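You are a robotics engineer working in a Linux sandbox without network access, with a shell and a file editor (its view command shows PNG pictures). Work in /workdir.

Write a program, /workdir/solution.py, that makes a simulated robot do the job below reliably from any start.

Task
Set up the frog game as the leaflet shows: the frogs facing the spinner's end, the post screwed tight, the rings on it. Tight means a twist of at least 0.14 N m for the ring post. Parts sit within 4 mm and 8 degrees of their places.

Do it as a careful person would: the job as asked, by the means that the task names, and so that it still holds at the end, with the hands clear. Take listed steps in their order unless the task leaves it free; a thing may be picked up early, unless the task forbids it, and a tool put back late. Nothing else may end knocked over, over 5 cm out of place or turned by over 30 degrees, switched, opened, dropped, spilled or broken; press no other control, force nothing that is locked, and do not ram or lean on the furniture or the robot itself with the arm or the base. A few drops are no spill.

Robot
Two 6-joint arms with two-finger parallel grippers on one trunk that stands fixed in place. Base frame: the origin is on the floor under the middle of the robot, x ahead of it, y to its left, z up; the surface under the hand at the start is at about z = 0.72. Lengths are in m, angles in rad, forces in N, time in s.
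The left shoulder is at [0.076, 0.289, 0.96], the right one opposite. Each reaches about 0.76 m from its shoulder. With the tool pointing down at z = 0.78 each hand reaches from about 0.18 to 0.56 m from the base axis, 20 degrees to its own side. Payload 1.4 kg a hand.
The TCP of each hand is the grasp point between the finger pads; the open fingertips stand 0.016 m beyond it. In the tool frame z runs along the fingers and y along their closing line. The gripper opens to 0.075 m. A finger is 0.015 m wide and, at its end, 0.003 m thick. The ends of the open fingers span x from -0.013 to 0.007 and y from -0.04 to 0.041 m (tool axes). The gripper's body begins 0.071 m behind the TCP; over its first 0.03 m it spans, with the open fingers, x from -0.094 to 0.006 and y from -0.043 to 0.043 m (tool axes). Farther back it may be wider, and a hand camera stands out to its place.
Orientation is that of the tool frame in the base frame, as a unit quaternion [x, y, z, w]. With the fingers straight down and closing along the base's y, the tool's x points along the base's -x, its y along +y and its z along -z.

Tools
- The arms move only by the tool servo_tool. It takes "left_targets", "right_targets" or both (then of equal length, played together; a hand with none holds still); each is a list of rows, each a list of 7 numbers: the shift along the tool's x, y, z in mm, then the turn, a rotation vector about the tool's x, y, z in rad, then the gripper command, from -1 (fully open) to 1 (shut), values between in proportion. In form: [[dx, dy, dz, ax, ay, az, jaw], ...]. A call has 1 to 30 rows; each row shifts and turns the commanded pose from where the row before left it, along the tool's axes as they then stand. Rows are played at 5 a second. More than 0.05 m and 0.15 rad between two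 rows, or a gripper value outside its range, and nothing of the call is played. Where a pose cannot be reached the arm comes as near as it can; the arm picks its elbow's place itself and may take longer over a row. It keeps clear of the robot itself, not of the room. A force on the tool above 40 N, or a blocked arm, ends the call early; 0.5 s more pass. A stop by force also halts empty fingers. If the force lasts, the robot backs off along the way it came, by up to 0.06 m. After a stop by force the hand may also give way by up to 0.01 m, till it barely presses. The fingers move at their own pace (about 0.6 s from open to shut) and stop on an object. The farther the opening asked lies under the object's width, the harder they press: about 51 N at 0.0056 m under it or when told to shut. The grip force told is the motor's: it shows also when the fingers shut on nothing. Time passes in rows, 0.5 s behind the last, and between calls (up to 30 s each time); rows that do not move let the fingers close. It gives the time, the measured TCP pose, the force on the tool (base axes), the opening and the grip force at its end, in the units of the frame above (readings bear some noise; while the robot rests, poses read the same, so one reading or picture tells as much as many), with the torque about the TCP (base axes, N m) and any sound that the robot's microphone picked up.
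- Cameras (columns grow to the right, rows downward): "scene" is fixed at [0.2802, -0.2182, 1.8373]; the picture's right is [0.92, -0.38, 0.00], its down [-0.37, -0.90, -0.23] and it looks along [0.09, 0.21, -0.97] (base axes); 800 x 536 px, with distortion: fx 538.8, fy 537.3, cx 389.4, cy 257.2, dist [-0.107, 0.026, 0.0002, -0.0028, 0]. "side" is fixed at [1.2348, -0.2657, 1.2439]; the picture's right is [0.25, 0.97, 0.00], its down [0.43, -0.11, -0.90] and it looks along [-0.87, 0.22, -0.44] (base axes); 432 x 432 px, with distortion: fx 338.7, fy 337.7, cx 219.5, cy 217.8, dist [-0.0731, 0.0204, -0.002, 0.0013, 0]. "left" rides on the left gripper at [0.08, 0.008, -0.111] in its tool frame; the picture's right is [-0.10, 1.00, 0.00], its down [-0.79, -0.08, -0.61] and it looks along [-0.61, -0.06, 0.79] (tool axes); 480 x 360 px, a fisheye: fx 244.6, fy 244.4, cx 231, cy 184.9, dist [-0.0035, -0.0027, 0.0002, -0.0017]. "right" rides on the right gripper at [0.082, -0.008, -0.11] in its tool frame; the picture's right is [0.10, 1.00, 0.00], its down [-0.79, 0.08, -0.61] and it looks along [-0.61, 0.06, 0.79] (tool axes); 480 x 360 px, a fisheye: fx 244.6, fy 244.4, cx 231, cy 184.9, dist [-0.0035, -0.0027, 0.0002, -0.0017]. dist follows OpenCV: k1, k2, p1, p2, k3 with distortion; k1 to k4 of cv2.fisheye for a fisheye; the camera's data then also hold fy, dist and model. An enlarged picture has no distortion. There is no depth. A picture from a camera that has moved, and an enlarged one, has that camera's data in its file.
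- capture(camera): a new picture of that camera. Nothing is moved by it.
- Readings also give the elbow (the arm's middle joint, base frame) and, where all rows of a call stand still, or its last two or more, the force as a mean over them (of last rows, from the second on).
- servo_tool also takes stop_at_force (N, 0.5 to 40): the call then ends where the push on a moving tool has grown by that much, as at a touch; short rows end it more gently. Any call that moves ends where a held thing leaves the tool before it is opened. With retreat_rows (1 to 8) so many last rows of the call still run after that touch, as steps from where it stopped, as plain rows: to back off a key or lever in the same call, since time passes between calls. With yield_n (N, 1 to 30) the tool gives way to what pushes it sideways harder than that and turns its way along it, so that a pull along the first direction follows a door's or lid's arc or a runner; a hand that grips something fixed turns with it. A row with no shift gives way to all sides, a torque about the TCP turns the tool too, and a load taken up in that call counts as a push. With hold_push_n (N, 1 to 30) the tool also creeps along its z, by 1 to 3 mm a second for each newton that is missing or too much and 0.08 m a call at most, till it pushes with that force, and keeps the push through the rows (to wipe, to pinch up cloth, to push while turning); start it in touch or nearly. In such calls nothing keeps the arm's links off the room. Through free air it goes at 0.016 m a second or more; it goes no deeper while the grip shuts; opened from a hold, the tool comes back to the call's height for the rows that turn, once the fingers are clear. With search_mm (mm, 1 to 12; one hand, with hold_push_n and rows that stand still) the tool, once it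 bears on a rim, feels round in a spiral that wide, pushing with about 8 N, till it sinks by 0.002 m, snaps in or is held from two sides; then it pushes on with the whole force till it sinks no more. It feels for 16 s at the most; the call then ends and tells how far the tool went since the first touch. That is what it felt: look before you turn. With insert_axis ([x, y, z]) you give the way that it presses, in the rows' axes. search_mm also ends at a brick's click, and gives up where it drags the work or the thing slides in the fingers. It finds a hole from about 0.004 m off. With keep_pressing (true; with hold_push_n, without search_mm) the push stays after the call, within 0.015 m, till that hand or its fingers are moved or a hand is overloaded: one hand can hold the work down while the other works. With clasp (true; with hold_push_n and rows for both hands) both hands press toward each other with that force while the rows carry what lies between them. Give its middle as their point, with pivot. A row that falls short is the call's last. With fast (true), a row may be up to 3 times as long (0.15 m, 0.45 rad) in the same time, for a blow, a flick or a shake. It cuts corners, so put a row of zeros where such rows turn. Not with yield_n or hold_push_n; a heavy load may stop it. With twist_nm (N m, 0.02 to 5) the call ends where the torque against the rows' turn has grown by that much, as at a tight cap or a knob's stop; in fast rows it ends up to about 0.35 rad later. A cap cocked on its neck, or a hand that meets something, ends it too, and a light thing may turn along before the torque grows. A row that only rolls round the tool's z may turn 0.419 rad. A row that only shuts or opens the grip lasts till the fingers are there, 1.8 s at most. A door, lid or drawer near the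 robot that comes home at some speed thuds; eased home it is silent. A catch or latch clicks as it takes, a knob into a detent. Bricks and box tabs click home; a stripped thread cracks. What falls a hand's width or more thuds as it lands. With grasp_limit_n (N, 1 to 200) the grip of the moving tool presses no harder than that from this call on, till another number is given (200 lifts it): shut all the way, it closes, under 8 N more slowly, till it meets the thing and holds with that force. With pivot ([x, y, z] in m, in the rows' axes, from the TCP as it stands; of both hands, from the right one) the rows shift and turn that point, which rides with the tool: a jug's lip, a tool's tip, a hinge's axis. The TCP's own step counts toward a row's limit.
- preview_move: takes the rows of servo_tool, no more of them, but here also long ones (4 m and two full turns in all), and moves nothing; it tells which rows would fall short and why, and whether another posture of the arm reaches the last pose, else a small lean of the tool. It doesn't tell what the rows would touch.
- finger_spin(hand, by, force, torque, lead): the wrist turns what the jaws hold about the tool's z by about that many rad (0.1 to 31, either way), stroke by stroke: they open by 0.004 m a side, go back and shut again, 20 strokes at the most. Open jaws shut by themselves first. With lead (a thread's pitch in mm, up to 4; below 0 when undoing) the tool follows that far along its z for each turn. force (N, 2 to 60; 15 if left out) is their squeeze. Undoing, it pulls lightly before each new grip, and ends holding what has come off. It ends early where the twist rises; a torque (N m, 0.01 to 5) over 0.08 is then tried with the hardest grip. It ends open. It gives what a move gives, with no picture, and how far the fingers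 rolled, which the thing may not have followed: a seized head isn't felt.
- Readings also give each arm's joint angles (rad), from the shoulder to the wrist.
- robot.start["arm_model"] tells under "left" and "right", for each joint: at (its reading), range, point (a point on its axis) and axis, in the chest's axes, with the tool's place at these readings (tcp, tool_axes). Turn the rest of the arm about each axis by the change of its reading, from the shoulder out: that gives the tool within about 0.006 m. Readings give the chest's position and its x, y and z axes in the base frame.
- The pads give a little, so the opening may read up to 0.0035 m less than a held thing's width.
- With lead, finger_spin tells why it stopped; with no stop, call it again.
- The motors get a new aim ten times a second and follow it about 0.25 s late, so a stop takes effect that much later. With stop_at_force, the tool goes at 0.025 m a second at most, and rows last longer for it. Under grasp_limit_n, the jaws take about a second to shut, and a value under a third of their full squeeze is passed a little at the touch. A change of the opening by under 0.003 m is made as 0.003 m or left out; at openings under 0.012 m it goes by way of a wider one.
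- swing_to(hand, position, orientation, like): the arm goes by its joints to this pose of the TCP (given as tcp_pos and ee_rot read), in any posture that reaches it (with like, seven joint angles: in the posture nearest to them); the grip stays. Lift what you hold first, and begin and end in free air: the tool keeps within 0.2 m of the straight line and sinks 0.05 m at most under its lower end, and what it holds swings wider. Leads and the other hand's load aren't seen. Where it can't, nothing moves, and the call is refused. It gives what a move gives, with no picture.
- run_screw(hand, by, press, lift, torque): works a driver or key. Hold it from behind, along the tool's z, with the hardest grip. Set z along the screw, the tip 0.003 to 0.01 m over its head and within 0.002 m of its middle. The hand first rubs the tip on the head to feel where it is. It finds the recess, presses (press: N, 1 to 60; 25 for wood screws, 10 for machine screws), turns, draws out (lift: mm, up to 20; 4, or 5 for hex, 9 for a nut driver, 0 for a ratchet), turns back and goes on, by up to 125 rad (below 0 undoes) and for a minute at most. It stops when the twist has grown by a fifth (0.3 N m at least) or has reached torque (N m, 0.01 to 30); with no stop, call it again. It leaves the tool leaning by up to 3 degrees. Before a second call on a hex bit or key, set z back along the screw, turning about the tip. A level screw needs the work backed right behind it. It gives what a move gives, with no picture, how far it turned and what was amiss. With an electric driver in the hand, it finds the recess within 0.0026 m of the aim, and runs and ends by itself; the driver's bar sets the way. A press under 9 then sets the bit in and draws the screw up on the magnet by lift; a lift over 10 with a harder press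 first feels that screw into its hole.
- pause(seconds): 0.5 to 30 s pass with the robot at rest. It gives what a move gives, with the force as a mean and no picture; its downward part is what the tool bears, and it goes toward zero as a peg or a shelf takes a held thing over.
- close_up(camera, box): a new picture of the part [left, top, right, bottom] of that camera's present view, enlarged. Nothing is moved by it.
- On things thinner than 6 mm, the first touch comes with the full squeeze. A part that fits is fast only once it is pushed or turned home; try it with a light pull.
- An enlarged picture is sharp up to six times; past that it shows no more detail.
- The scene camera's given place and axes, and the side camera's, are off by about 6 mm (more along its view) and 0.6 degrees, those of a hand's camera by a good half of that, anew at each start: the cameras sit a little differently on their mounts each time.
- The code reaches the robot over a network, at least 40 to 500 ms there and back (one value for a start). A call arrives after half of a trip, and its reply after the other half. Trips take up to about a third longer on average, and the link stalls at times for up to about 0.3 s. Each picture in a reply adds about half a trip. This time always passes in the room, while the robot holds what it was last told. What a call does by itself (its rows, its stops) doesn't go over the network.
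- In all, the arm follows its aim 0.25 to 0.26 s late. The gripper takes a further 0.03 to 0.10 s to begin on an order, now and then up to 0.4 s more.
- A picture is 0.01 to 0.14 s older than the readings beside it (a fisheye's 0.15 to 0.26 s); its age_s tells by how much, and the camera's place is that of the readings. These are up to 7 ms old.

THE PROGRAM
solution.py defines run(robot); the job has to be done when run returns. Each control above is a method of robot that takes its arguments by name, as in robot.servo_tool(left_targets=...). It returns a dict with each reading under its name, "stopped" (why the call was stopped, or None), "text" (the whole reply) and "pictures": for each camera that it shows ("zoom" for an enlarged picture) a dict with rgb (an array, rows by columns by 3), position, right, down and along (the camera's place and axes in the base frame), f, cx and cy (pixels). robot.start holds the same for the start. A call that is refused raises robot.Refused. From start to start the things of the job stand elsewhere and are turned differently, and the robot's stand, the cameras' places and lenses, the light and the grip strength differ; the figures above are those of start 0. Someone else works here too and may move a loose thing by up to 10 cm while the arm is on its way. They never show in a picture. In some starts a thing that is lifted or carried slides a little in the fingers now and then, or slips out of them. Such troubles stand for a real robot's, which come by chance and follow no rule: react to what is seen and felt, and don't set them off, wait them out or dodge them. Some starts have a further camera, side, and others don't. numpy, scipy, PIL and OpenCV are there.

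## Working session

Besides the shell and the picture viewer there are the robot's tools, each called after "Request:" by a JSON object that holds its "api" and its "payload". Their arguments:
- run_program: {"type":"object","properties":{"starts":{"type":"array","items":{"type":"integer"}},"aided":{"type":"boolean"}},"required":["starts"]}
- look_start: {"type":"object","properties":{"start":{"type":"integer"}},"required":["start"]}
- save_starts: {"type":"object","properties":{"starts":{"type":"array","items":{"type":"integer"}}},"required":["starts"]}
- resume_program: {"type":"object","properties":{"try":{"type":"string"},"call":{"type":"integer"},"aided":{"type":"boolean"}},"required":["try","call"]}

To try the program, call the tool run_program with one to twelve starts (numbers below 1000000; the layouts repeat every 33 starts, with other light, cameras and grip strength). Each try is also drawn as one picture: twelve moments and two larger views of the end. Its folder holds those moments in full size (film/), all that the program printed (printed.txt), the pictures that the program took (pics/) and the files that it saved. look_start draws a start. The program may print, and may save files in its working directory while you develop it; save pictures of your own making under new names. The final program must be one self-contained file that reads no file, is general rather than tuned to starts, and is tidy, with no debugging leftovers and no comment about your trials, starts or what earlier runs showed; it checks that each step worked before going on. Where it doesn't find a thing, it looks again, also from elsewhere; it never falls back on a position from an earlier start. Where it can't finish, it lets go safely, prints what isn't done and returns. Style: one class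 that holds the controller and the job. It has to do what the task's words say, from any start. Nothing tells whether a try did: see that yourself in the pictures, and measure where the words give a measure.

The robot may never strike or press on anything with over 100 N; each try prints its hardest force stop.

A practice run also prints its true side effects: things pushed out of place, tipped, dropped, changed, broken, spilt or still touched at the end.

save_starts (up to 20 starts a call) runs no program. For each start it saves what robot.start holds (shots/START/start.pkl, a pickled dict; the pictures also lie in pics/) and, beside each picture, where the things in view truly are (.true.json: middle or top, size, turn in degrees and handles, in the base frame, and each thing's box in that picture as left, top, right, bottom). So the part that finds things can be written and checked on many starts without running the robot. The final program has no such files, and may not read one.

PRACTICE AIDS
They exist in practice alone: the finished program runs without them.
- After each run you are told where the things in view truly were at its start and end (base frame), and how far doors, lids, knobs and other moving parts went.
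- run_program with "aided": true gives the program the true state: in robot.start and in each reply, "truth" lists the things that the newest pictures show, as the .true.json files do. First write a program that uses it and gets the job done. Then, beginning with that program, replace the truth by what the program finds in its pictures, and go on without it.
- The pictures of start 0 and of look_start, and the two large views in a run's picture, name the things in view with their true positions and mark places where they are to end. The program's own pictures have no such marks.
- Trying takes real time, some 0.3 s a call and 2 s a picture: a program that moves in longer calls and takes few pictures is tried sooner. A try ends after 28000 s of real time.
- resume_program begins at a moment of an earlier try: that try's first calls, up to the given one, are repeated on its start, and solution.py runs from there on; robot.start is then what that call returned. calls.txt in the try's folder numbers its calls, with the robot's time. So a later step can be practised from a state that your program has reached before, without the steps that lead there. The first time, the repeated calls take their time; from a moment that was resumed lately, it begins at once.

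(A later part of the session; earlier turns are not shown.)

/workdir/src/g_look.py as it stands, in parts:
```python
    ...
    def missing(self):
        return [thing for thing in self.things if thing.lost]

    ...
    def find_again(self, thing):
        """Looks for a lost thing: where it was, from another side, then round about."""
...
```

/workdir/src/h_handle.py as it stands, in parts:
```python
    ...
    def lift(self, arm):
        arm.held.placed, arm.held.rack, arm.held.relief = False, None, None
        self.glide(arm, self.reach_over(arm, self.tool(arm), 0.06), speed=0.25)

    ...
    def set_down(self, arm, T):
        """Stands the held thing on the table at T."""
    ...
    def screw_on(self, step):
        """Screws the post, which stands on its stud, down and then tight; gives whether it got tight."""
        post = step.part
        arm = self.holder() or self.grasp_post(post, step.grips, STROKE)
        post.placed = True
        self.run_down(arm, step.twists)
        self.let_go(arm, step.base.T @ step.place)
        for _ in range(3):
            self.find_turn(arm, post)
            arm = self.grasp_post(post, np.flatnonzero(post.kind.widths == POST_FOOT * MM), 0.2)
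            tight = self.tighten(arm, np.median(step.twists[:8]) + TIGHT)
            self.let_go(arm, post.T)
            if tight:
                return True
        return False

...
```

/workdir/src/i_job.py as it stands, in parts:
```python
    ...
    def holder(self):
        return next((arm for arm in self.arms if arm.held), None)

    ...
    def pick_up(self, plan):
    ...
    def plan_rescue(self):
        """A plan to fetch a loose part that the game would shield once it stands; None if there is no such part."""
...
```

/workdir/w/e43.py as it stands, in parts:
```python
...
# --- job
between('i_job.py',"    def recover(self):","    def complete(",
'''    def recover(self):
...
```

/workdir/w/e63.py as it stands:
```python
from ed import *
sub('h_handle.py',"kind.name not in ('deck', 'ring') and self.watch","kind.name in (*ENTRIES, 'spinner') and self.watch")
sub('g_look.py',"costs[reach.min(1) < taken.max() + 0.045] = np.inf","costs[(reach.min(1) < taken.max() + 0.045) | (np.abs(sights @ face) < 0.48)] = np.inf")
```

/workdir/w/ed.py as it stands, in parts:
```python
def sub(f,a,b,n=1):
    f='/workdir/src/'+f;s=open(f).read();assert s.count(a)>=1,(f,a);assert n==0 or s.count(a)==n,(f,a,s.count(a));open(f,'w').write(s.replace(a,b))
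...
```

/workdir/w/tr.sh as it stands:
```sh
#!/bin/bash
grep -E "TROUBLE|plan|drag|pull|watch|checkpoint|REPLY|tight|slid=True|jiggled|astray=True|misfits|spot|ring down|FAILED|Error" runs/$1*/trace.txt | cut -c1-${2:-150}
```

```bash
cd /workdir && cat src/f_control.py; cat src/e_kinds.py
```

```text
class FrogGame:
    """The controller and the job."""

    def __init__(self, robot):
        self.robot = robot
        self.kinds = make_kinds()
        self.lenses = robot.start['pictures']
        self.scene = camera_told(self.lenses['scene'])
        self.arms = [self.make_arm(hand) for hand in HANDS]
        self.things, self.in_vain = [], []
        self.reply = self.tray = self.deck = self.home = self.mat = None
        self.plate = relief(trunk_shape(), np.eye(4))
        self.guard = height_maps([relief(trunk_shape(), shift(x=-2 * MM, z=10 * MM))], 0.0)
        self.read(robot.start)
        for arm in self.arms:
            self.resync(arm)

    # ------------------------------------------------------------ the arms

    def make_arm(self, hand):
        """The state of an arm. Its joints are commanded to their aim plus bias (sag), slack (friction) and load."""
        mount = inverse(pose_read(self.robot.start, hand)) @ camera_told(self.lenses[hand])
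        return Record(hand=hand, body=hand_points(hand), mount=mount, mount_support=0.0, offsets=np.zeros(6),
                      base=np.eye(4), bias=np.zeros(6), slack=np.zeros(6), load=np.zeros(6), opening=OPEN, held=None,
                      parked=False, failures=0)

    def read(self, reply):
        self.reply = reply
        for arm in self.arms:
            if arm.hand + '_tcp_pos' in reply:
                arm.q = ((joints_read(reply, arm.hand) + arm_joints(arm.hand, pose_read(reply, arm.hand))[0]) / 2
                         - BACKLASH * np.clip((arm.slack + arm.load) / PLAY, -1, 1))
                arm.width, arm.twist = reply[arm.hand + '_gripper_width'], reply[arm.hand + '_moment'][2]
        return reply

    def resync(self, arm):
        """Takes the arm's command to stand where the arm is."""
        arm.aim, arm.slack, arm.load, arm.push = arm.q, np.zeros(6), np.zeros(6), np.zeros(6)
        arm.command = arm_chain(arm.hand, arm.q + arm.bias)[0]

    def tool(self, arm, q=None):
        """The true pose of the tool, as far as the arm is calibrated."""
        return arm.base @ arm_chain(arm.hand, (arm.q if q is None else q) + arm.offsets)[0]

    def joints(self, arm, T):
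        return arm_joints(arm.hand, inverse(arm.base) @ T, arm.offsets)

    def rows(self, arm, aims, loads, openings):
        """Rows that take the joints through aims, leading by their friction and by the loads they are to bear."""
        rows = []
        for q, load, opening in zip(aims, loads, openings):
            arm.slack = np.clip(arm.slack + 10 * (q + load - arm.aim - arm.load), -PLAY, PLAY)
            command = arm_chain(arm.hand, q + arm.bias + arm.slack + load)[0]
            start, count = arm.command, max(1, int(np.ceil(row_length(arm.command, command) / 1.1)))
            for k in range(count):
                step = gap(arm.command, blend(start, command, (k + 1) / count))
                arm.command = nudge(arm.command, step)
                rows.append([float(v) for v in (*step[:3] / MM, *step[3:], np.clip(1 - 2 * opening / OPEN, -1, 1))])
            arm.aim, arm.load, arm.opening = q, load, opening
        return rows

    def play(self, arm, aims, loads=None, openings=None):
        loads = np.zeros((len(aims), 6)) if loads is None else loads
        openings = np.broadcast_to(arm.opening if openings is None else openings, len(aims))
        self.send(arm, self.rows(arm, aims, loads, openings))

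    def send(self, arm, rows):
        arm.parked = False
        for first in range(0, len(rows), 30):
            reply = self.read(self.robot.servo_tool(**{arm.hand + '_targets': rows[first:first + 30]}))
            if reply['stopped'] or 'out of reach' in reply['text']:
                outward = unit((self.tool(arm)[:3, 3] - arm_base(arm.hand)) * (1, 1, 0))
                self.anchor(arm, 0.03 * outward * ("robot's body" in reply['text']))
                raise RuntimeError(f"the {arm.hand} arm was stopped: {reply['stopped'] or 'out of reach'}")
        if self.slipped(arm):
            raise RuntimeError(f'the {arm.held.kind.name} has slipped')

    def anchor(self, arm, step):
        """Commands an arm outright to where it is, or to a step from there, so that its command is known again."""
        self.resync(arm)
        goal = pose(step) @ arm.command
        with contextlib.suppress(self.robot.Refused):
            self.read(self.robot.swing_to(hand=arm.hand, position=goal[:3, 3].tolist(),
                                          orientation=Rotation.from_matrix(goal[:3, :3]).as_quat().tolist(),
                                          like=list(self.reply[arm.hand + '_joint angles'])))
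            arm.aim, arm.command = arm.q, goal

    def slipped(self, arm):
        return arm.held is not None and arm.opening == 0 and arm.width < arm.least_width

    def learn(self, arm):
        """After a move through free air: puts what the joints missed down to their load, unless it is too much."""
        off = (self.tool(arm) - self.tool(arm, arm.aim))[:3, 3]
        if off[2] > 0.015 or np.linalg.norm(off) > 0.028:
            self.anchor(arm, np.maximum(0.025 * unit(off), (-1, -1, 0.01)))
            raise RuntimeError(f'the {arm.hand} hand has met something')
        miss = arm.aim - arm.q
        bias = np.clip(arm.bias + miss - 0.7 * np.clip(miss, -0.005, 0.005), -0.06, 0.06)
        arm.slack = np.clip(arm.slack + miss - (bias - arm.bias), -PLAY, PLAY)
        arm.aim, arm.bias = arm.q, bias

    def follow(self, arm, path, speed=1.0, opening=None, free=True):
        """Moves along a path of joint angles from the present aim on; speed is in longest rows, for all or each."""
        path = np.array([arm.aim, *path])
        tools = [arm_chain(arm.hand, q)[0] for q in path]
        way = np.cumsum(np.r_[0, np.array([row_length(a, b) + 1e-9 for a, b in zip(tools, tools[1:])]) / speed])
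        ends = paced(way[-1])
        self.play(arm, np.array([np.interp(ends, way, column) for column in path.T]).T, openings=opening)
        if free:
            self.learn(arm)

    def line(self, arm, *goals):
        """The joint path along straight lines through tool poses."""
        tools, start = [], self.tool(arm, arm.aim)
        for goal in goals:
            count = int(3 * row_length(start, goal)) + 1
            tools += [pose(start[:3, 3] + (goal - start)[:3, 3] * share, blend(start, goal, share)[:3, :3])
                      for share in np.arange(1, count + 1) / count]
            start = goal
        path, room = self.joints(arm, np.array(tools))
        if room.min() < -0.04:
            raise RuntimeError(f'the {arm.hand} arm cannot reach along its way')
        return path

    def glide(self, arm, *goals, **how):
        self.follow(arm, self.line(arm, *goals), **how)

    def settle(self, arm, goal, within):
        """Brings the tool to a pose in free air, to within so many metres."""
        for _ in range(4):
            miss = gap(self.tool(arm), goal)
            if np.linalg.norm(miss[:3]) + 0.04 * np.linalg.norm(miss[3:]) < within:
                return
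            self.glide(arm, goal, speed=0.5)

    def jaws(self, arm, opening):
        arm.opening = opening
        self.send(arm, [[0.0] * 6 + [float(1 - 2 * opening / OPEN)]])

    def press(self, arm, *stages):
        """Takes the held part through stages: a pose, the wrench that it is to exert there, and a count of rows."""
        aims, loads = [], []
        start, back = self.tool(arm, arm.aim) @ arm.grip, inverse(arm.grip)
        for goal, push, count in stages:
            push = np.kron(np.eye(2), goal[:3, :3]) @ push
            for share in np.arange(1, count + 1) / count:
                T = blend(start, goal, share)
                aims.append(self.joints(arm, T @ back)[0])
                slopes = arm_slopes(arm.hand, aims[-1] + arm.offsets, apply(inverse(arm.base), T[:3, 3]))
                loads.append(slopes.T @ (arm.push + share * (push - arm.push)) / STIFFNESS)
            start, arm.push = goal, push
        self.play(arm, aims, loads)

    def give(self, arm, tool, point):
        """How far a point that rides on the tool yields for each newton (base axes)."""
        slopes = arm_slopes(arm.hand, self.joints(arm, tool)[0] + arm.offsets, apply(inverse(arm.base), point))[:3]
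        return slopes / STIFFNESS @ slopes.T

    def relax(self, arm, opening=None):
        """Takes all push off the arm where it stands, and then sets its jaws."""
        arm.aim, arm.slack, arm.load, arm.push = arm.q, np.zeros(6), np.zeros(6), np.zeros(6)
        self.play(arm, [arm.q] * 2, openings=[arm.opening, arm.opening if opening is None else opening])

    def maps(self, without=(), more=()):
        """Height maps of all that stands or last stood on the table, of the robot's own trunk and of more reliefs."""
        for thing in self.standing(without):
            if thing.relief is None or np.abs(gap(thing.relief[0], thing.T)).max() > 0.001:
                thing.relief = thing.T, relief(thing.kind.model, thing.T)
        last_seen = [thing for thing in self.missing() if thing.relief]
        return height_maps([self.plate, *more] + [thing.relief[1] for thing in self.standing(without) + last_seen])

    def clearance(self, arm, tools, maps, openings=None, load=None):
        """The least room under the hand at each tool pose, for each berth; load are more points that ride along.

        The robot guards its trunk by its readings, so near the trunk the hand also needs room where it is read to be.
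        """
        openings = np.broadcast_to(arm.opening if openings is None else openings, len(tools))
        points, margin = arm.body.points + arm.body.opening * openings[:, None, None], arm.body.margin
        if load is not None:
            points = np.concatenate([points, np.broadcast_to(load, (len(tools), *load.shape))], 1)
            margin = np.r_[margin, np.zeros(len(load))]
        placed = points @ tools[:, :3, :3].transpose(0, 2, 1) + tools[:, None, :3, 3]
        room = (headroom(maps, placed) - margin).min(-1)
        near = np.flatnonzero(((placed[..., 0] < 0.2) & (placed[..., 2] < 0.92)).any(1) & (room[0] > 0))
        for k, q in zip(near, self.joints(arm, tools[near])[0]):
            as_read = apply(arm_chain(arm.hand, q)[0], points[k])
            room[:, k] = np.minimum(room[:, k], headroom(self.guard, as_read).min(-1))
        return room

    def travel(self, arm, goal, opening=None):
        """Takes the tool to a far pose: up out of the things, over them by the joints, and down."""
        maps = self.maps()
        load = apply(arm.grip, arm.held.kind.skin) if arm.held else None
        widest = max(arm.opening, opening or 0)

        def room_along(path):
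            return self.clearance(arm, np.array([self.tool(arm, q) for q in path]), maps, widest, load)[2]

        def detours(q):
            """Free ways to stay at q, or to lift or unfold the arm from there."""
            low, high = np.minimum(JOINT_LOW + (0, 0.1, 0.45, 0, 0, 0), q), np.maximum(JOINT_HIGH - 0.1, q)
            ways = [np.linspace(q, np.clip(q + count * np.array(step), low, high), count + 1) for count in (2, 4, 8, 14)
                    for step in ((0, -0.035, 0, 0.035, 0, 0), (0, 0, -0.04, 0.04, 0, 0))]
            return [q[None]] + [way for way in ways for room in [room_along(way)] if room.min() >= min(room[0], 0.012)]

        def ascents(T):
            """Ways from a tool pose straight up, just out of the things or higher, and then on by a detour."""
            path, room = self.joints(arm, np.array([shift(z=z) @ T for z in np.arange(0, 0.2, 0.008)]))
            top = np.argmax(np.r_[room[1:], -1] < min(room[0], 0.03))
            out = np.argmax(np.r_[room_along(path)[:top], 1] > 0.015)
            return [np.r_[path[:end], way] for end in {out, (2 * out + top) // 3, (out + 2 * top) // 3, top}
                    for way in detours(path[end])]

        best, path = -np.inf, None
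        pairs = itertools.product(ascents(self.tool(arm, arm.aim)), ascents(goal))
        for up, down in sorted(pairs, key=lambda pair: sum(map(len, pair))):
            steps = np.arange(int(np.abs(down[-1] - up[-1]).max() / 0.04) + 4)
            over = np.linspace(up[-1], down[-1], len(steps))
            spare = (room_along(over) - np.minimum(0.012 + 0.012 * np.minimum(steps, steps[::-1]), 0.03)).min()
            if spare > best:
                best, path = spare, np.r_[up, over, down[::-1]]
            if spare >= 0:
                break
        if best < 0: self.note('tight way', spare=best / MM)
        self.follow(arm, path, np.interp(room_along(path), (0.005, 0.03), (0.4, 1.0)), opening)

    def park(self, arm):
        if not arm.parked:
            side = SIDE[arm.hand]
            self.travel(arm, pose((0.15, 0.53 * side, 1.02), turn(Z * side * 1.2) @ turn(-Y * 0.3) @ DOWN))
            arm.parked = True

    def take_over(self, arm):
        """Makes way for an arm."""
        for other in self.arms:
            if other is not arm:
                self.park(other)

# ---------------------------------------------------------------- kinds of parts: symmetry, rests and grips

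ROUGH = 5.0       # the cost of a rough grip, which is above that of all others
POST_FOOT = 25.6  # the mean width of the post's six-sided foot in mm


def turns(axis, count):
    return [spin(axis * 2 * np.pi * k / count) for k in range(count)]


def grips(place, closing, width, tilts, down=-Z, floor=None, cost=0.0, spare=16, depth=PAD[2]):
    """Tool poses that pinch a part at place (mm), tilted about the closing line by degrees toward the camera.

    With floor, the lowest corner of the fingertips is put at that height. spare is the extra opening.
    """
    found = []
    for y, tilt in itertools.product((closing, -closing), tilts):
        axes = np.array([np.cross(y, down), y, down]).T @ turn(-Y * tilt * DEG)
        tcp = np.asarray(place, float) - axes[:, 2] * depth
        if floor is not None:
            tcp[2] = floor - (TIP_CORNERS @ axes[2]).min()
        found.append((pose(tcp * MM, axes), width * MM, min((width + spare) * MM, OPEN), cost))
    return found


def rough_grips(model, rest, floors):
    """Pinches from any side at a resting part, which then settles between the pads: good for fetching it only."""
    corners = apply(rest, model.corners) / MM
    middle = (corners.min(0) + corners.max(0)) / 2
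    widths = [(S[:3, 0], 2 * np.abs((corners - middle) @ S[:3, 0]).max()) for S in turns(Z, 24)[:12]]
    return [(inverse(rest) @ T, *more) for closing, width in widths if width < 64 for k, floor in enumerate(floors)
            for T, *more in grips(middle, closing, width, (2, 10, 18, 26, *range(32, 61, 4)), floor=floor,
                                  cost=ROUGH + k, spare=12)]


def outside(model, points):
    """How far points lie outside a model's solids, at the least."""
    return np.maximum.reduceat(points @ model.planes[:, :3].T + model.planes[:, 3], model.starts, axis=1).min(1)


def lying(model, vector):
    """The pose of a model that is turned by a vector in degrees and then laid on the level z = 0."""
    R = turn(vector * DEG)
    lows = [middle @ R[2] - np.linalg.norm(R[2] @ axes) for middle, axes, _ in model.eggs]
    return pose(-Z * min([*lows, *model.corners @ R[2]]), R)


def make_kind(name, model, stuff, holds=(), symmetry=(np.eye(4),), rests=None, falls=(), floors=()):
    """A kind of part. It may be set down in its rests; once it has fallen, it may also lie turned by one of falls.

    Grips in which the hand would run into the part itself are left out.
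    """
    hands = [hand_points(hand) for hand in HANDS]
    rests = rests or [shift(z=-model.low[2])]
    holds = [hold for hold in holds if not any(
        np.any(outside(model, apply(hold[0], hand.points + hand.opening * hold[1]))
               < np.where(hand.opening.any(1), -0.8 * MM, 4 * MM)) for hand in hands)]
    holds += rough_grips(model, rests[0], floors)
    columns = [np.array(column) for column in zip(*holds)] or [()] * 4
    middle = (model.low + model.high) / 2
    skin = np.r_[model.corners, model.rows[:, :3]]
    skin = skin[np.unique(np.round(skin / (np.ptp(skin, axis=0).max() / 14)), axis=0, return_index=True)[1]]
    sole = model.corners[model.corners[:, 2] < model.low[2] + MM]
    feet = {'spinner': model.corners * X, 'ring': sole * Z}.get(name, sole)
    return Record(name=name, model=model, stuff=stuff, symmetry=np.array(symmetry), rests=rests, middle=middle,
                  falls=[lying(model, fall) for fall in falls], skin=skin, feet=feet,
                  face=Y * (name in BOARDS), radius=np.linalg.norm((model.corners - middle)[:, :2], axis=1).max(),
                  grips=columns[0], widths=columns[1], openings=columns[2], costs=columns[3])


def alike(kind, A, B):
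    """Whether a part is turned the same way at two poses, but for its symmetry."""
    return np.einsum('kij,ij->k', (A @ kind.symmetry)[:, :3, :3], B[:3, :3]).max() > 2.99


def resting(kind, T, floor=TABLE, view=None):
    """The pose near T in which a part rests on a level floor; with a view, on the same line of sight."""
    rests = kind.rests + kind.falls
    ups = np.array([rest[2, :3] for rest in rests])
    downs = (T @ kind.symmetry)[:, 2, :3]
    k, r = np.unravel_index(np.argmax(downs @ ups.T), (len(downs), len(ups)))
    level = spin(Z * heading(T @ kind.symmetry[k] @ inverse(rests[r]))) @ rests[r]
    middle = apply(level, kind.middle)
    place = np.r_[apply(T, kind.middle)[:2], floor + middle[2]]
    return pose((on_level(view, apply(T, kind.middle), place[2]) if view else place) - middle) @ level


def dragged(T, point, way):
    """Where the tray at T goes when one of its points is dragged some way over the table."""
    for _ in range(2):
        place = apply(T, point)
        lever = (place - T[:3, 3]) * (1, 1, 0)
        T = pose(place + way / 2) @ spin(np.cross(lever, way / 2) / (lever @ lever + 0.13 ** 2)) @ pose(-place) @ T
    return T


def make_kinds():
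    tilts, steep = range(-30, 81, 8), [s * tilt for s in (1, -1) for tilt in (*range(40, 71, 6), *range(80, 151, 14))]
    tops = {'divider': [(x, 34) for x in range(-75, 76, 25)],
            'side board': [(-52, 30), (-30, 38), (-5, 47), (20, 57), (45, 63)],
            'back board': [(s * x, z) for s in (1, -1) for x, z in ((10, 102), (40, 97), (62, 88), (73, 72))]}
    kinds = [make_kind(name, shape(board_pieces(name)), BOARDS[name][1],
                       [g for x, z in places for g in grips((x, 0, z), Y, 6, tilts, cost=(x / 90) ** 2)],
                       turns(Z, 1 if name == 'side board' else 2)) for name, places in tops.items()]
    for name, width, depth in (('large frog', 44, 50), ('small frog', 30, 34)):
        kinds.append(make_kind(name, frog_shape(width, depth), 'brass',
                               grips((0, width / 5, 0), X, width, tilts, floor=6.8, depth=6)
                               + grips((0, 0, 0), Y, depth, tilts, floor=6, cost=1.5)
                               + grips((0, width / 6, 12), X, width, steep, cost=3)
                               + grips((0, -width / 5, 6), X, width, steep, cost=3.5, depth=11)
                               + grips((0, 0, 6), Y, depth, steep, cost=3, depth=11),
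                               falls=(100 * Y, -100 * Y, 90 * X, -106 * X, -122 * X), floors=(6.8, 12 + width / 5)))
    kinds += [
        make_kind('leg', shape(leg_pieces()), 'wood',
                  [g for axis in (X, Y) for g in grips((0, 0, 56), axis, 18, tilts)]
                  + [g for axis in (X, Y) for z in (15, 40, 65)
                     for g in grips((0, 0, z), axis, 18, steep, cost=3, spare=12)],
                  turns(Z, 4), [np.eye(4), at(0, 0, 9) @ spin(Y * 90 * DEG)]),
        make_kind('spinner', spinner_shape(), 'steel', grips((0, 0, 0), X, 54, range(0, 360, 10), spare=14),
                  [a @ b for a in turns(X, 4) for b in turns(Z, 2)], floors=[3]),
        make_kind('ring', ring_shape(), 'brass',
                  [g for S in turns(Z, 24)[:12]
                   for g in grips((0, 0, 0), S[:3, 0], 29, (*range(-24, 33, 8), 38, 43, 47, 50), floor=0.8)],
                  turns(Z, 24)),
        make_kind('post', post_shape(), 'steel',
                  [g for S in turns(Z, 24)[:12]
                   for z, cost, spare, depth in ((26, 0, 16, 12.5), (48, 0, 16, 12.5), (26, ROUGH, 9, 14.3))
                   for g in grips((0, 0, z), S[:3, 0], 12, range(-140, 141, 10), cost=cost, spare=spare, depth=depth)]
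                  + [g for S in turns(Z, 24) for g in grips((0, 0, 31.5), Z, 63, [0], S[:3, 0], cost=2.5, depth=12.5)]
                  + [g for S, cost in zip(turns(Z, 12), (3, 4.9) * 3)
                     for g in grips((0, 0, 0), S[:3, 0], POST_FOOT, (*range(-34, 3, 6), 33, 39, 45, 51),
                                    floor=5, cost=cost, spare=8)],
                  turns(Z, 6), [at(0, 0, 13.6) @ spin(Y * 97.5 * DEG), np.eye(4)], floors=[2.5]),
        make_kind('deck', deck_shape(), 'green', grips((0, -48, 11), X, 45, tilts)),
        make_kind('tray', tray_shape(), 'wood',
                  [g for x in (-116, 116) for y in (-48, 0, 48) for g in grips((x, y, 26), X, 8, tilts)]
                  + [g for x in (-66, 0, 66) for g in grips((x, -96, 26), Y, 8, tilts)], rests=[shift(z=2 * MM)]),
        make_kind('stand', stand_shape(), 'pale'),
        make_kind('rack', shape(rack_pieces()), 'pale'),
        make_kind('full rack', shape(rack_pieces() + [p for row in RACKED for p in board_pieces(*row, 6)]), 'pale'),
        make_kind('leg rack', shape(leg_rack_pieces()), 'pale', symmetry=turns(Z, 2)),
        make_kind('full leg rack', shape(leg_rack_pieces() + [p for x in LEG_SLOTS for p in leg_pieces(x, 5)]), 'pale')]
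    return {kind.name: kind for kind in kinds}


# ---------------------------------------------------------------- the leaflet, and how each part goes in

DECK = at(0, 0, 91)
SMALL_PARTS = ('post', 'large frog', 'small frog', 'spinner', 'ring')

# The leaflet's steps: the part, what it goes on, and its place there.
STEPS = ([('divider', 'tray', at(x, 0, 8, 90)) for x in (-32, 32)]
         + [('leg', 'tray', at(x, y, 8)) for x, y in CORNERS]
         + [('post', 'tray', at(*STUD)), ('deck', 'tray', DECK), ('large frog', 'deck', at(0, 36, 0))]
         + [('small frog', 'deck', at(x, 40, 0)) for x in (-60, 60)]
         + [('spinner', 'deck', at(0, -48, 18.4)), ('back board', 'deck', at(0, 85, 0))]
         + [('side board', 'deck', at(x, 0, 0, 90)) for x in (-103, 103)]
         + [('ring', 'tray', at(*STUD + Z * (13.4 + 9 * k))) for k in range(4)])

STROKE = 1.0               # the least turn in rad that a grip on the post's shaft has to allow
SNUG, TIGHT = 0.055, 0.38  # N m over the twist that is felt while the post runs free
REGRIP, EASY = 2.5, 3.8    # the cost of setting a part down for a new grip, and that of a step that needs no help
HOVER = 35 * MM            # how far a hand rises over a grip
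LET_GO = 10 * MM           # how much the jaws open to let go

# How a part enters its socket: the depth and half of its foot in mm, its lean along x and y and its skew in degrees.
ENTRIES = {'divider': (28, (91, 3), (1.6, 20), 0.7), 'back board': (20, (85, 3), (1.8, 20), 0.7),
           'side board': (12, (65, 3), (2.2, 20), 0.9), 'leg': (28, (9, 9), (9, 8), 0),
           'large frog': (6, (22, 25), (4, 3), 0), 'small frog': (6, (15, 17), (6, 4), 0)}

# How a part is lowered: the height in mm at which it meets its mate, the push in N, and the stir along x and y.
LOWERINGS = {'post': (11, 1.3, (1.3, 1.3)), 'deck': (15, 1.6, (1.6, 1.6)), 'spinner': (19, 0.7, (0.9, 0.4)),
             'ring': (16, 0.7, (0.7, 0.7))}


# ---------------------------------------------------------------- heights over the table

CELL = 2 * MM
MAP_LOW, MAP_SIZE = np.array([0.0, -0.8]), np.array([500, 800])
BERTHS = (2 * MM, 5 * MM, 11 * MM)


def relief(model, T):
    """The top of a model at T: the first map cell under it and the heights from there on."""
    corners = apply(T, model.corners)
    first = np.clip(((corners[:, :2].min(0) - MAP_LOW) / CELL).astype(int) - 1, 0, MAP_SIZE - 1)
    last = np.clip(((corners[:, :2].max(0) - MAP_LOW) / CELL).astype(int) + 2, first + 1, MAP_SIZE)
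    grid = np.stack(np.meshgrid(*map(np.arange, first, last), indexing='ij'), -1)
    back = inverse(T)
    feet = apply(back, np.c_[(grid.reshape(-1, 2) + 0.5) * CELL + MAP_LOW, np.zeros(grid.size // 2)])
    up = back[:3, 2]
    rate = model.planes[:, :3] @ up + 1e-9
    cut = -(feet @ model.planes[:, :3].T + model.planes[:, 3] - 0.3 * MM) / rate
    enter = np.maximum.reduceat(np.where(rate < 0, cut, 0), model.starts, axis=1)
    leave = np.minimum.reduceat(np.where(rate > 0, cut, 2), model.starts, axis=1)
    top = np.where(enter < leave, leave, 0).max(1)
    for middle, axes, _ in model.eggs:
        p, d = np.linalg.solve(axes, (feet - middle).T).T, np.linalg.solve(axes, up)
        root = (p @ d) ** 2 - (d @ d) * (np.sum(p * p, 1) - 1)
        top = np.maximum(top, np.where(root > 0, (np.sqrt(np.abs(root)) - p @ d) / (d @ d), 0))
    return first, top.reshape(grid.shape[:2]).astype(np.float32)


def height_maps(reliefs, floor=TABLE):
    """Heights of all things, widened by each of the BERTHS."""
    heights = np.full(MAP_SIZE, floor, np.float32)
    for (i, j), top in reliefs:
        part = heights[i:i + top.shape[0], j:j + top.shape[1]]
        np.maximum(part, top, out=part)
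    sizes = [2 * int(round(berth / CELL + 0.01)) + 1 for berth in BERTHS]
    return [cv2.dilate(heights, cv2.getStructuringElement(cv2.MORPH_ELLIPSE, (n, n))) for n in sizes]


def headroom(maps, points):
    """How far points lie over each of the height maps."""
    cells = np.clip(((points[..., :2] - MAP_LOW) / CELL).astype(int), 0, MAP_SIZE - 1)
    index = cells[..., 0] * MAP_SIZE[1] + cells[..., 1]
    return np.array([points[..., 2] - heights.ravel()[index] for heights in maps])
```

```bash
cd /workdir && w/tr.sh 060_start42 | cut -c1-200 | head -120
```

```text
[8 10s] spot small frog sup=0.69 n=288 sh=1.00 at=[ 302.33 -334.11  720.  ]
[8 10s] spot small frog sup=0.76 n=314 sh=1.00 at=[ 381.42 -302.41  720.  ]
[8 10s] spot ring sup=0.71 n=149 sh=1.00 at=[ 399.29 -403.56  720.  ]
[8 10s] spot ring sup=0.82 n=143 sh=1.00 at=[ 433.27 -177.04  720.  ]
[8 10s] spot post sup=0.78 n=213 sh=1.00 at=[ 270.69 -424.37  733.6 ]
[8 10s] spot spinner sup=0.88 n=240 sh=1.00 at=[ 347.7  -228.6   730.25]
[9 10s] spot large frog sup=0.74 n=349 sh=1.00 at=[ 616.8  -116.29  720.  ]
[9 10s] spot ring sup=0.74 n=149 sh=1.00 at=[ 567.39 -441.8   720.  ]
[10 10s] spot ring sup=0.76 n=148 sh=1.00 at=[279.09 -17.38 720.  ]
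[21 42s] misfits m=[0.79 0.76 1.48 0.81 1.  ] off=[  1.78   5.62   2.67 -38.82  10.79  33.28] base=[ 2.62 -3.54  1.95  3.92 -5.2   0.  ]
[33 70s] misfits m=[1.03 1.21 0.62 0.72 0.76] off=[-16.15  -6.57   1.49  -3.69  29.27  -5.65] base=[  5.52 -15.97  -2.86  -8.28  -3.04   0.  ]
== checkpoint -1 call 33 cpu 22
== checkpoint 0 call 33 cpu 23
[33 70s] plan large frog hand=right cost=6.69 rest=True tilt=34.0 rough=False
[40] REPLY stopped in row 9 (right hand): the held thing left the tool; the commanded pose is now the measured one []
[41] REPLY stopped (right hand): the held thing left the tool; the commanded pose is now the measured one []
[41 86s] TROUBLE the right arm was stopped: stopped in row 9 (right hand): the held thing left the tool; the commanded pose is now the measured one 
[42 87s] plan divider hand=right cost=1.48 rest=False tilt=26.0 rough=False
== checkpoint 1 call 63 cpu 28
[63 122s] plan divider hand=right cost=1.38 rest=False tilt=26.0 rough=False
== checkpoint 2 call 86 cpu 31
[86 156s] plan leg hand=left cost=1.71 rest=False tilt=26.0 rough=False
== checkpoint 3 call 107 cpu 34
[107 195s] plan leg hand=right cost=2.35 rest=False tilt=42.0 rough=False
== checkpoint 4 call 132 cpu 37
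[132 239s] plan leg hand=left cost=1.75 rest=False tilt=26.0 rough=False
== checkpoint 5 call 160 cpu 40
[160 283s] plan leg hand=left cost=0.71 rest=False tilt=2.0 rough=False
== checkpoint 6 call 178 cpu 42
[178 314s] plan post hand=right cost=8.91 rest=True tilt=7.5 rough=False
[192 349s] plan post hand=right cost=5.27 rest=True tilt=47.5 rough=False
[208 385s] plan post hand=right cost=0.68 rest=False tilt=0.0 rough=False
[271 523s] tighten angle=0.02 M=0.18 w=22.9
[272 524s] tighten angle=0.04 M=0.31 w=22.9
[273 524s] tighten angle=0.06 M=0.27 w=22.9
[274 525s] tighten angle=0.08 M=0.23 w=22.9
[275 526s] tighten angle=0.1 M=0.31 w=22.9
[276 527s] tighten angle=0.12 M=0.3 w=22.9
[277 528s] tighten angle=0.14 M=0.46 w=22.9
== checkpoint 7 call 279 cpu 61
[279 531s] plan deck hand=left cost=1.4 rest=False tilt=18.0 rough=False
== checkpoint 8 call 297 cpu 66
[300 575s] TROUBLE no way was found to take the large frog to its place 
[301 577s] TROUBLE no way was found to take the large frog to its place 
[302 579s] TROUBLE no way was found to take the large frog to its place 
[303 580s] TROUBLE no way was found to take the large frog to its place 
    g.complete(STEPS[k]);checkpoint(g,k+1)
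    raise RuntimeError(f'no way was found to take the {step.kind.name} to its place')
RuntimeError: no way was found to take the large frog to its place
```

```bash
cd /workdir && cat build.py; cat w/tr.sh; cat w/tries.sh; nproc; ls runs | tail -20
```

```text
import sys,glob,ast
src=''.join(open(f).read() for f in sorted(glob.glob('/workdir/src/*.py')))
def is_dev(node):
    if isinstance(node,ast.FunctionDef):return node.name=='tell'
    if isinstance(node,ast.Expr) and isinstance(node.value,ast.Call):return ast.unparse(node.value.func) in('self.note','tell')
    if isinstance(node,ast.If):return not node.orelse and all(map(is_dev,node.body))
    return False
def strip(src):
    lines=src.split('\n');drop=set()
    for node in ast.walk(ast.parse(src)):
        if is_dev(node):
            drop|=set(range(node.lineno-1,node.end_lineno))
    out=[];
    for k,l in enumerate(lines):
        if k in drop:continue
        if not l.strip() and out and not out[-1].strip() and k+1<len(lines) and any(j in drop for j in(k-1,k+1)):continue
        out.append(l)
    return '\n'.join(out)
out='/workdir/solution.py'
if len(sys.argv)>1 and sys.argv[1]=='check':
    src=strip(src);out='/workdir/w/final_check.py'
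elif len(sys.argv)>1:
    src+='\n\n'+open('/workdir/dev/hooks.py').read()+'\n\n'+open(f'/workdir/dev/{sys.argv[1]}.py').read()
else:
    src=strip(src)
open(out,'w').write(src)
compile(src,'s','exec');print(src.count('\n'),'lines')
#!/bin/bash
grep -E "TROUBLE|plan|drag|pull|watch|checkpoint|REPLY|tight|slid=True|jiggled|astray=True|misfits|spot|ring down|FAILED|Error" runs/$1*/trace.txt | cut -c1-${2:-150}
#!/bin/bash
awk '/\] over /{n++} /== checkpoint/{printf "%s:%d ",$3,n;n=0} END{print ""}' runs/$1*/trace.txt
2
055_start15
056_start18
057_start19
057_start20
058_start35
058_start37
058_start38
058_start39
059_start34
059_start36
059_start37
059_start38
059_start40
059_start41
060_start40
060_start41
060_start42
060_start43
060_start44
060_start70
```

```bash
cd /workdir && cp -r src old/src_060 && cd w && python3 - <<'E'
from ed import *
sub('i_job.py','''        arm = self.holder()
        plan = None if arm else self.plan_rescue()
        if arm:
            self.set_down(arm, arm.rest)
        elif plan:
            self.pick_up(plan)
        return not (arm or plan)
''','''        arm = self.holder()
        unsought = [thing for thing in self.missing() if not thing.fallen]
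        plan = None if arm or unsought else self.plan_rescue()
        if arm:
            self.set_down(arm, arm.rest)
        elif unsought:
            self.find_again(unsought[0])
        elif plan:
            self.pick_up(plan)
        return not (arm or unsought or plan)
''')
sub('h_handle.py','''        arm.held.placed, arm.held.rack, arm.held.relief = False, None, None
''','''        arm.held.placed, arm.held.fallen, arm.held.rack, arm.held.relief = False, False, None, None
''')
E
cd .. && grep -n "unsought" src/i_job.py; cat w/ed.py; for f in runs/05[5-9]*/trace.txt runs/060*/trace.txt; do grep -E "\] corner " $f; done | awk '{print}' | sed -E 's/.*low=\[([^]]*)\].*/\1/' | awk '{ if ($1>5||$1<-6||$2>5||$2<-5) print }' | head -40
```

```text
66:        unsought = [thing for thing in self.missing() if not thing.fallen]
67:        plan = None if arm or unsought else self.plan_rescue()
70:        elif unsought:
71:            self.find_again(unsought[0])
74:        return not (arm or unsought or plan)
def sub(f,a,b,n=1):
    f='/workdir/src/'+f;s=open(f).read();assert s.count(a)>=1,(f,a);assert n==0 or s.count(a)==n,(f,a,s.count(a));open(f,'w').write(s.replace(a,b))
def between(f,a,b,new):
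    f='/workdir/src/'+f;s=open(f).read();i=s.index(a);j=s.index(b,i) if b else len(s);open(f,'w').write(s[:i]+new+s[j:])
 5.17 -1.25 15.7 
 5.46 -1.06 13.76
 5.22 -1.72  6.12
 6.23 -1.87 22.78
 5.51 -1.83 22.8 
 5.85 -1.04 13.25
 27.35 -11.21  -0.08
 5.07 -2.16  5.91
 2.92 -5.35 27.91
 6.35 -1.28 12.83
 6.25 -1.19 14.37
```

```bash
cd /workdir && cat dev/hooks.py dev/p3.py
```

```text
import pickle as _pickle, time as _time
np.set_printoptions(precision=2,suppress=True,linewidth=170)
LOG=[]
class Spy:
    def __init__(s,robot): s.r=robot; s.start=robot.start; s.Refused=robot.Refused; s.n=0; s.game=None; s.clock=robot.start.get('clock',0)
    def __getattr__(s,name):
        f=getattr(s.r,name)
        def g(**kw):
            r=f(**kw); s.n+=1;
            if r.get('stopped') or 'ound' in r.get('text',''):trace(f'[{s.n}] REPLY',r.get('stopped'),[l for l in r['text'].split(chr(10)) if 'ound' in l][:2])
            s.clock=r.get('clock',s.clock)
            LOG.append(dict(n=s.n,call=name,kw=kw,reply={k:v for k,v in r.items() if k!='pictures'},
                 arms={a.hand:{k:getattr(a,k,None) for k in('aim','bias','slack','command','offsets','base','mount')} for a in s.game.arms} if s.game else None))
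            return r
        return g
def _draw(view,model,T,screens=(),s=1.5,img=None,col=None):
    im=cv2.resize(view.rgb[...,::-1],None,fx=s,fy=s,interpolation=cv2.INTER_CUBIC) if img is None else img
    e=seen_edges(view,model,T,screens)
    for uv,n,k in zip(e.uv,e.normal,e.kind):
        q=(uv+0.5)*s-0.5;t=n[::-1]*[1,-1]*0.8
        cv2.line(im,tuple(np.round((q-t)*16).astype(int)),tuple(np.round((q+t)*16).astype(int)),col or ((255,0,255) if k else (255,255,0)),1,cv2.LINE_AA,4)
    return im
_trace=open('trace.txt','w')
def trace(*a):
    print(*a,file=_trace,flush=True)
def _note(self,tag,view=None,model=None,fit=None,screens=(),**more):
    n=self.robot.n
    text=' '.join(f'{k}={np.round(v,2) if isinstance(v,(float,np.ndarray)) else v}' for k,v in more.items())
    if fit is not None:text=f'sup={fit.support:.2f} n={fit.count} sh={fit.share:.2f} '+text
    trace(f"[{n} {self.reply['clock']:.0f}s] {tag} {text}")
    if view is not None and fit is None:
        cv2.imwrite(f'v{n:04d}.jpg',view.rgb[...,::-1])
        _pickle.dump(dict(rgb=view.rgb,f=view.f,centre=view.centre,camera=view.camera,T=None,things=[(t.kind.name,t.T) for t in self.things if not t.lost],
            arms={a.hand:(self.tool(a),a.width) for a in self.arms}),open(f'v{n:04d}.pkl','wb'))
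    elif view is not None:
        view.drawn=_draw(view,model,fit.T,screens,img=getattr(view,'drawn',None))
        cv2.imwrite(f'v{n:04d}.jpg',view.drawn)
        _pickle.dump(dict(rgb=view.rgb,f=view.f,centre=view.centre,camera=view.camera,T=fit.T,things=[(t.kind.name,t.T) for t in self.things if not t.lost],
            arms={a.hand:(self.tool(a),a.width) for a in self.arms}),open(f'v{n:04d}.pkl','wb'))
FrogGame.note=_note
import glob as _glob, io as _io, os as _os, traceback as _tb
class _P(_pickle.Pickler):
    def persistent_id(s,o):
        return s.ids.get(id(o))
class _U(_pickle.Unpickler):
    def persistent_load(s,k): return s.kinds[k]
def checkpoint(g,tag):
    st={k:v for k,v in vars(g).items() if k not in('robot','kinds')};st['reply']={k:v for k,v in g.reply.items() if k!='pictures'}
    with open(f"ck_{g.robot.n:04d}_{tag}_{g.robot.clock:.2f}.pkl",'wb') as f:
        p=_P(f);p.ids={id(k):n for n,k in g.kinds.items()};p.dump((g.robot.n,tag,st))
    _pickle.dump(LOG,open('log.pkl','wb'));trace(f'== checkpoint {tag} call {g.robot.n} cpu {_time.process_time():.0f}')
def begin(robot):
    spy=Spy(robot);clock=robot.start.get('clock',0)
    if clock>0:
        s=_os.getcwd().split('_start')[-1].split('_')[0]
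        f=min(sorted(_glob.glob(f'/workdir/runs/*_start{s}/ck_*.pkl'))[::-1],key=lambda f:abs(float(f[:-4].split('_')[-1])-clock))
        assert abs(float(f[:-4].split('_')[-1])-clock)<4.0,(f,clock)
        g=FrogGame.__new__(FrogGame);g.robot=spy;g.kinds=make_kinds()
        u=_U(open(f,'rb'));u.kinds=g.kinds;spy.n,tag,st=u.load();vars(g).update(st);spy.game=g;trace('resumed',f);g.plate=relief(trunk_shape(),np.eye(4));g.guard=height_maps([relief(trunk_shape(),shift(x=-2*MM,z=10*MM))],0.0)
        for a in g.arms:a.failures=0
        for a in g.arms:a.push=getattr(a,'push',np.zeros(6))
        for t in g.things:t.relief=None;t.fallen=getattr(t,'fallen',False);t.lost=getattr(t,'lost',False);t.wear={h:np.zeros(len(t.kind.grips)) for h in HANDS}
        for t in g.things:
            if not hasattr(t,'rack'):t.rack=None if t.placed else {'divider':'rack','side board':'rack','back board':'rack','rack':'rack','leg':'leg rack','leg rack':'leg rack','deck':'stand','stand':'stand'}.get(t.kind.name)
        if abs(g.tray.T[2,3]-TABLE)<0.001:
            for t in g.things:
                if t.placed:t.T=shift(z=0.002)@t.T
            for a in g.arms:a.base=shift(z=0.002)@a.base
        return g,tag
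    g=FrogGame(spy);spy.game=g
    return g,None
_mv=make_view
def make_view(picture,camera=None):
    v=_mv(picture,camera_told(picture) if camera is None else camera);v.rgb=np.ascontiguousarray(picture['rgb'],np.uint8);return v
STOP=19
def run(robot):
    g,tag=begin(robot)
    try:
        if tag is None:g.prepare();tag=-1;checkpoint(g,-1)
        if tag==-1:g.persist(g.place_tray);tag=0;checkpoint(g,0)
        for k in range(tag,STOP):
            g.complete(STEPS[k]);checkpoint(g,k+1)
        print('DONE')
    except Exception as e:
        print('FAILED',e);trace(_tb.format_exc())
    finally:_pickle.dump(LOG,open('log.pkl','wb'))
    try:
        g.persist(g.retire)
        g.note('end',g.overview())
    except Exception as e:trace(_tb.format_exc())
```

```bash
cd /workdir && python3 build.py p3
```

```text
2451 lines
```

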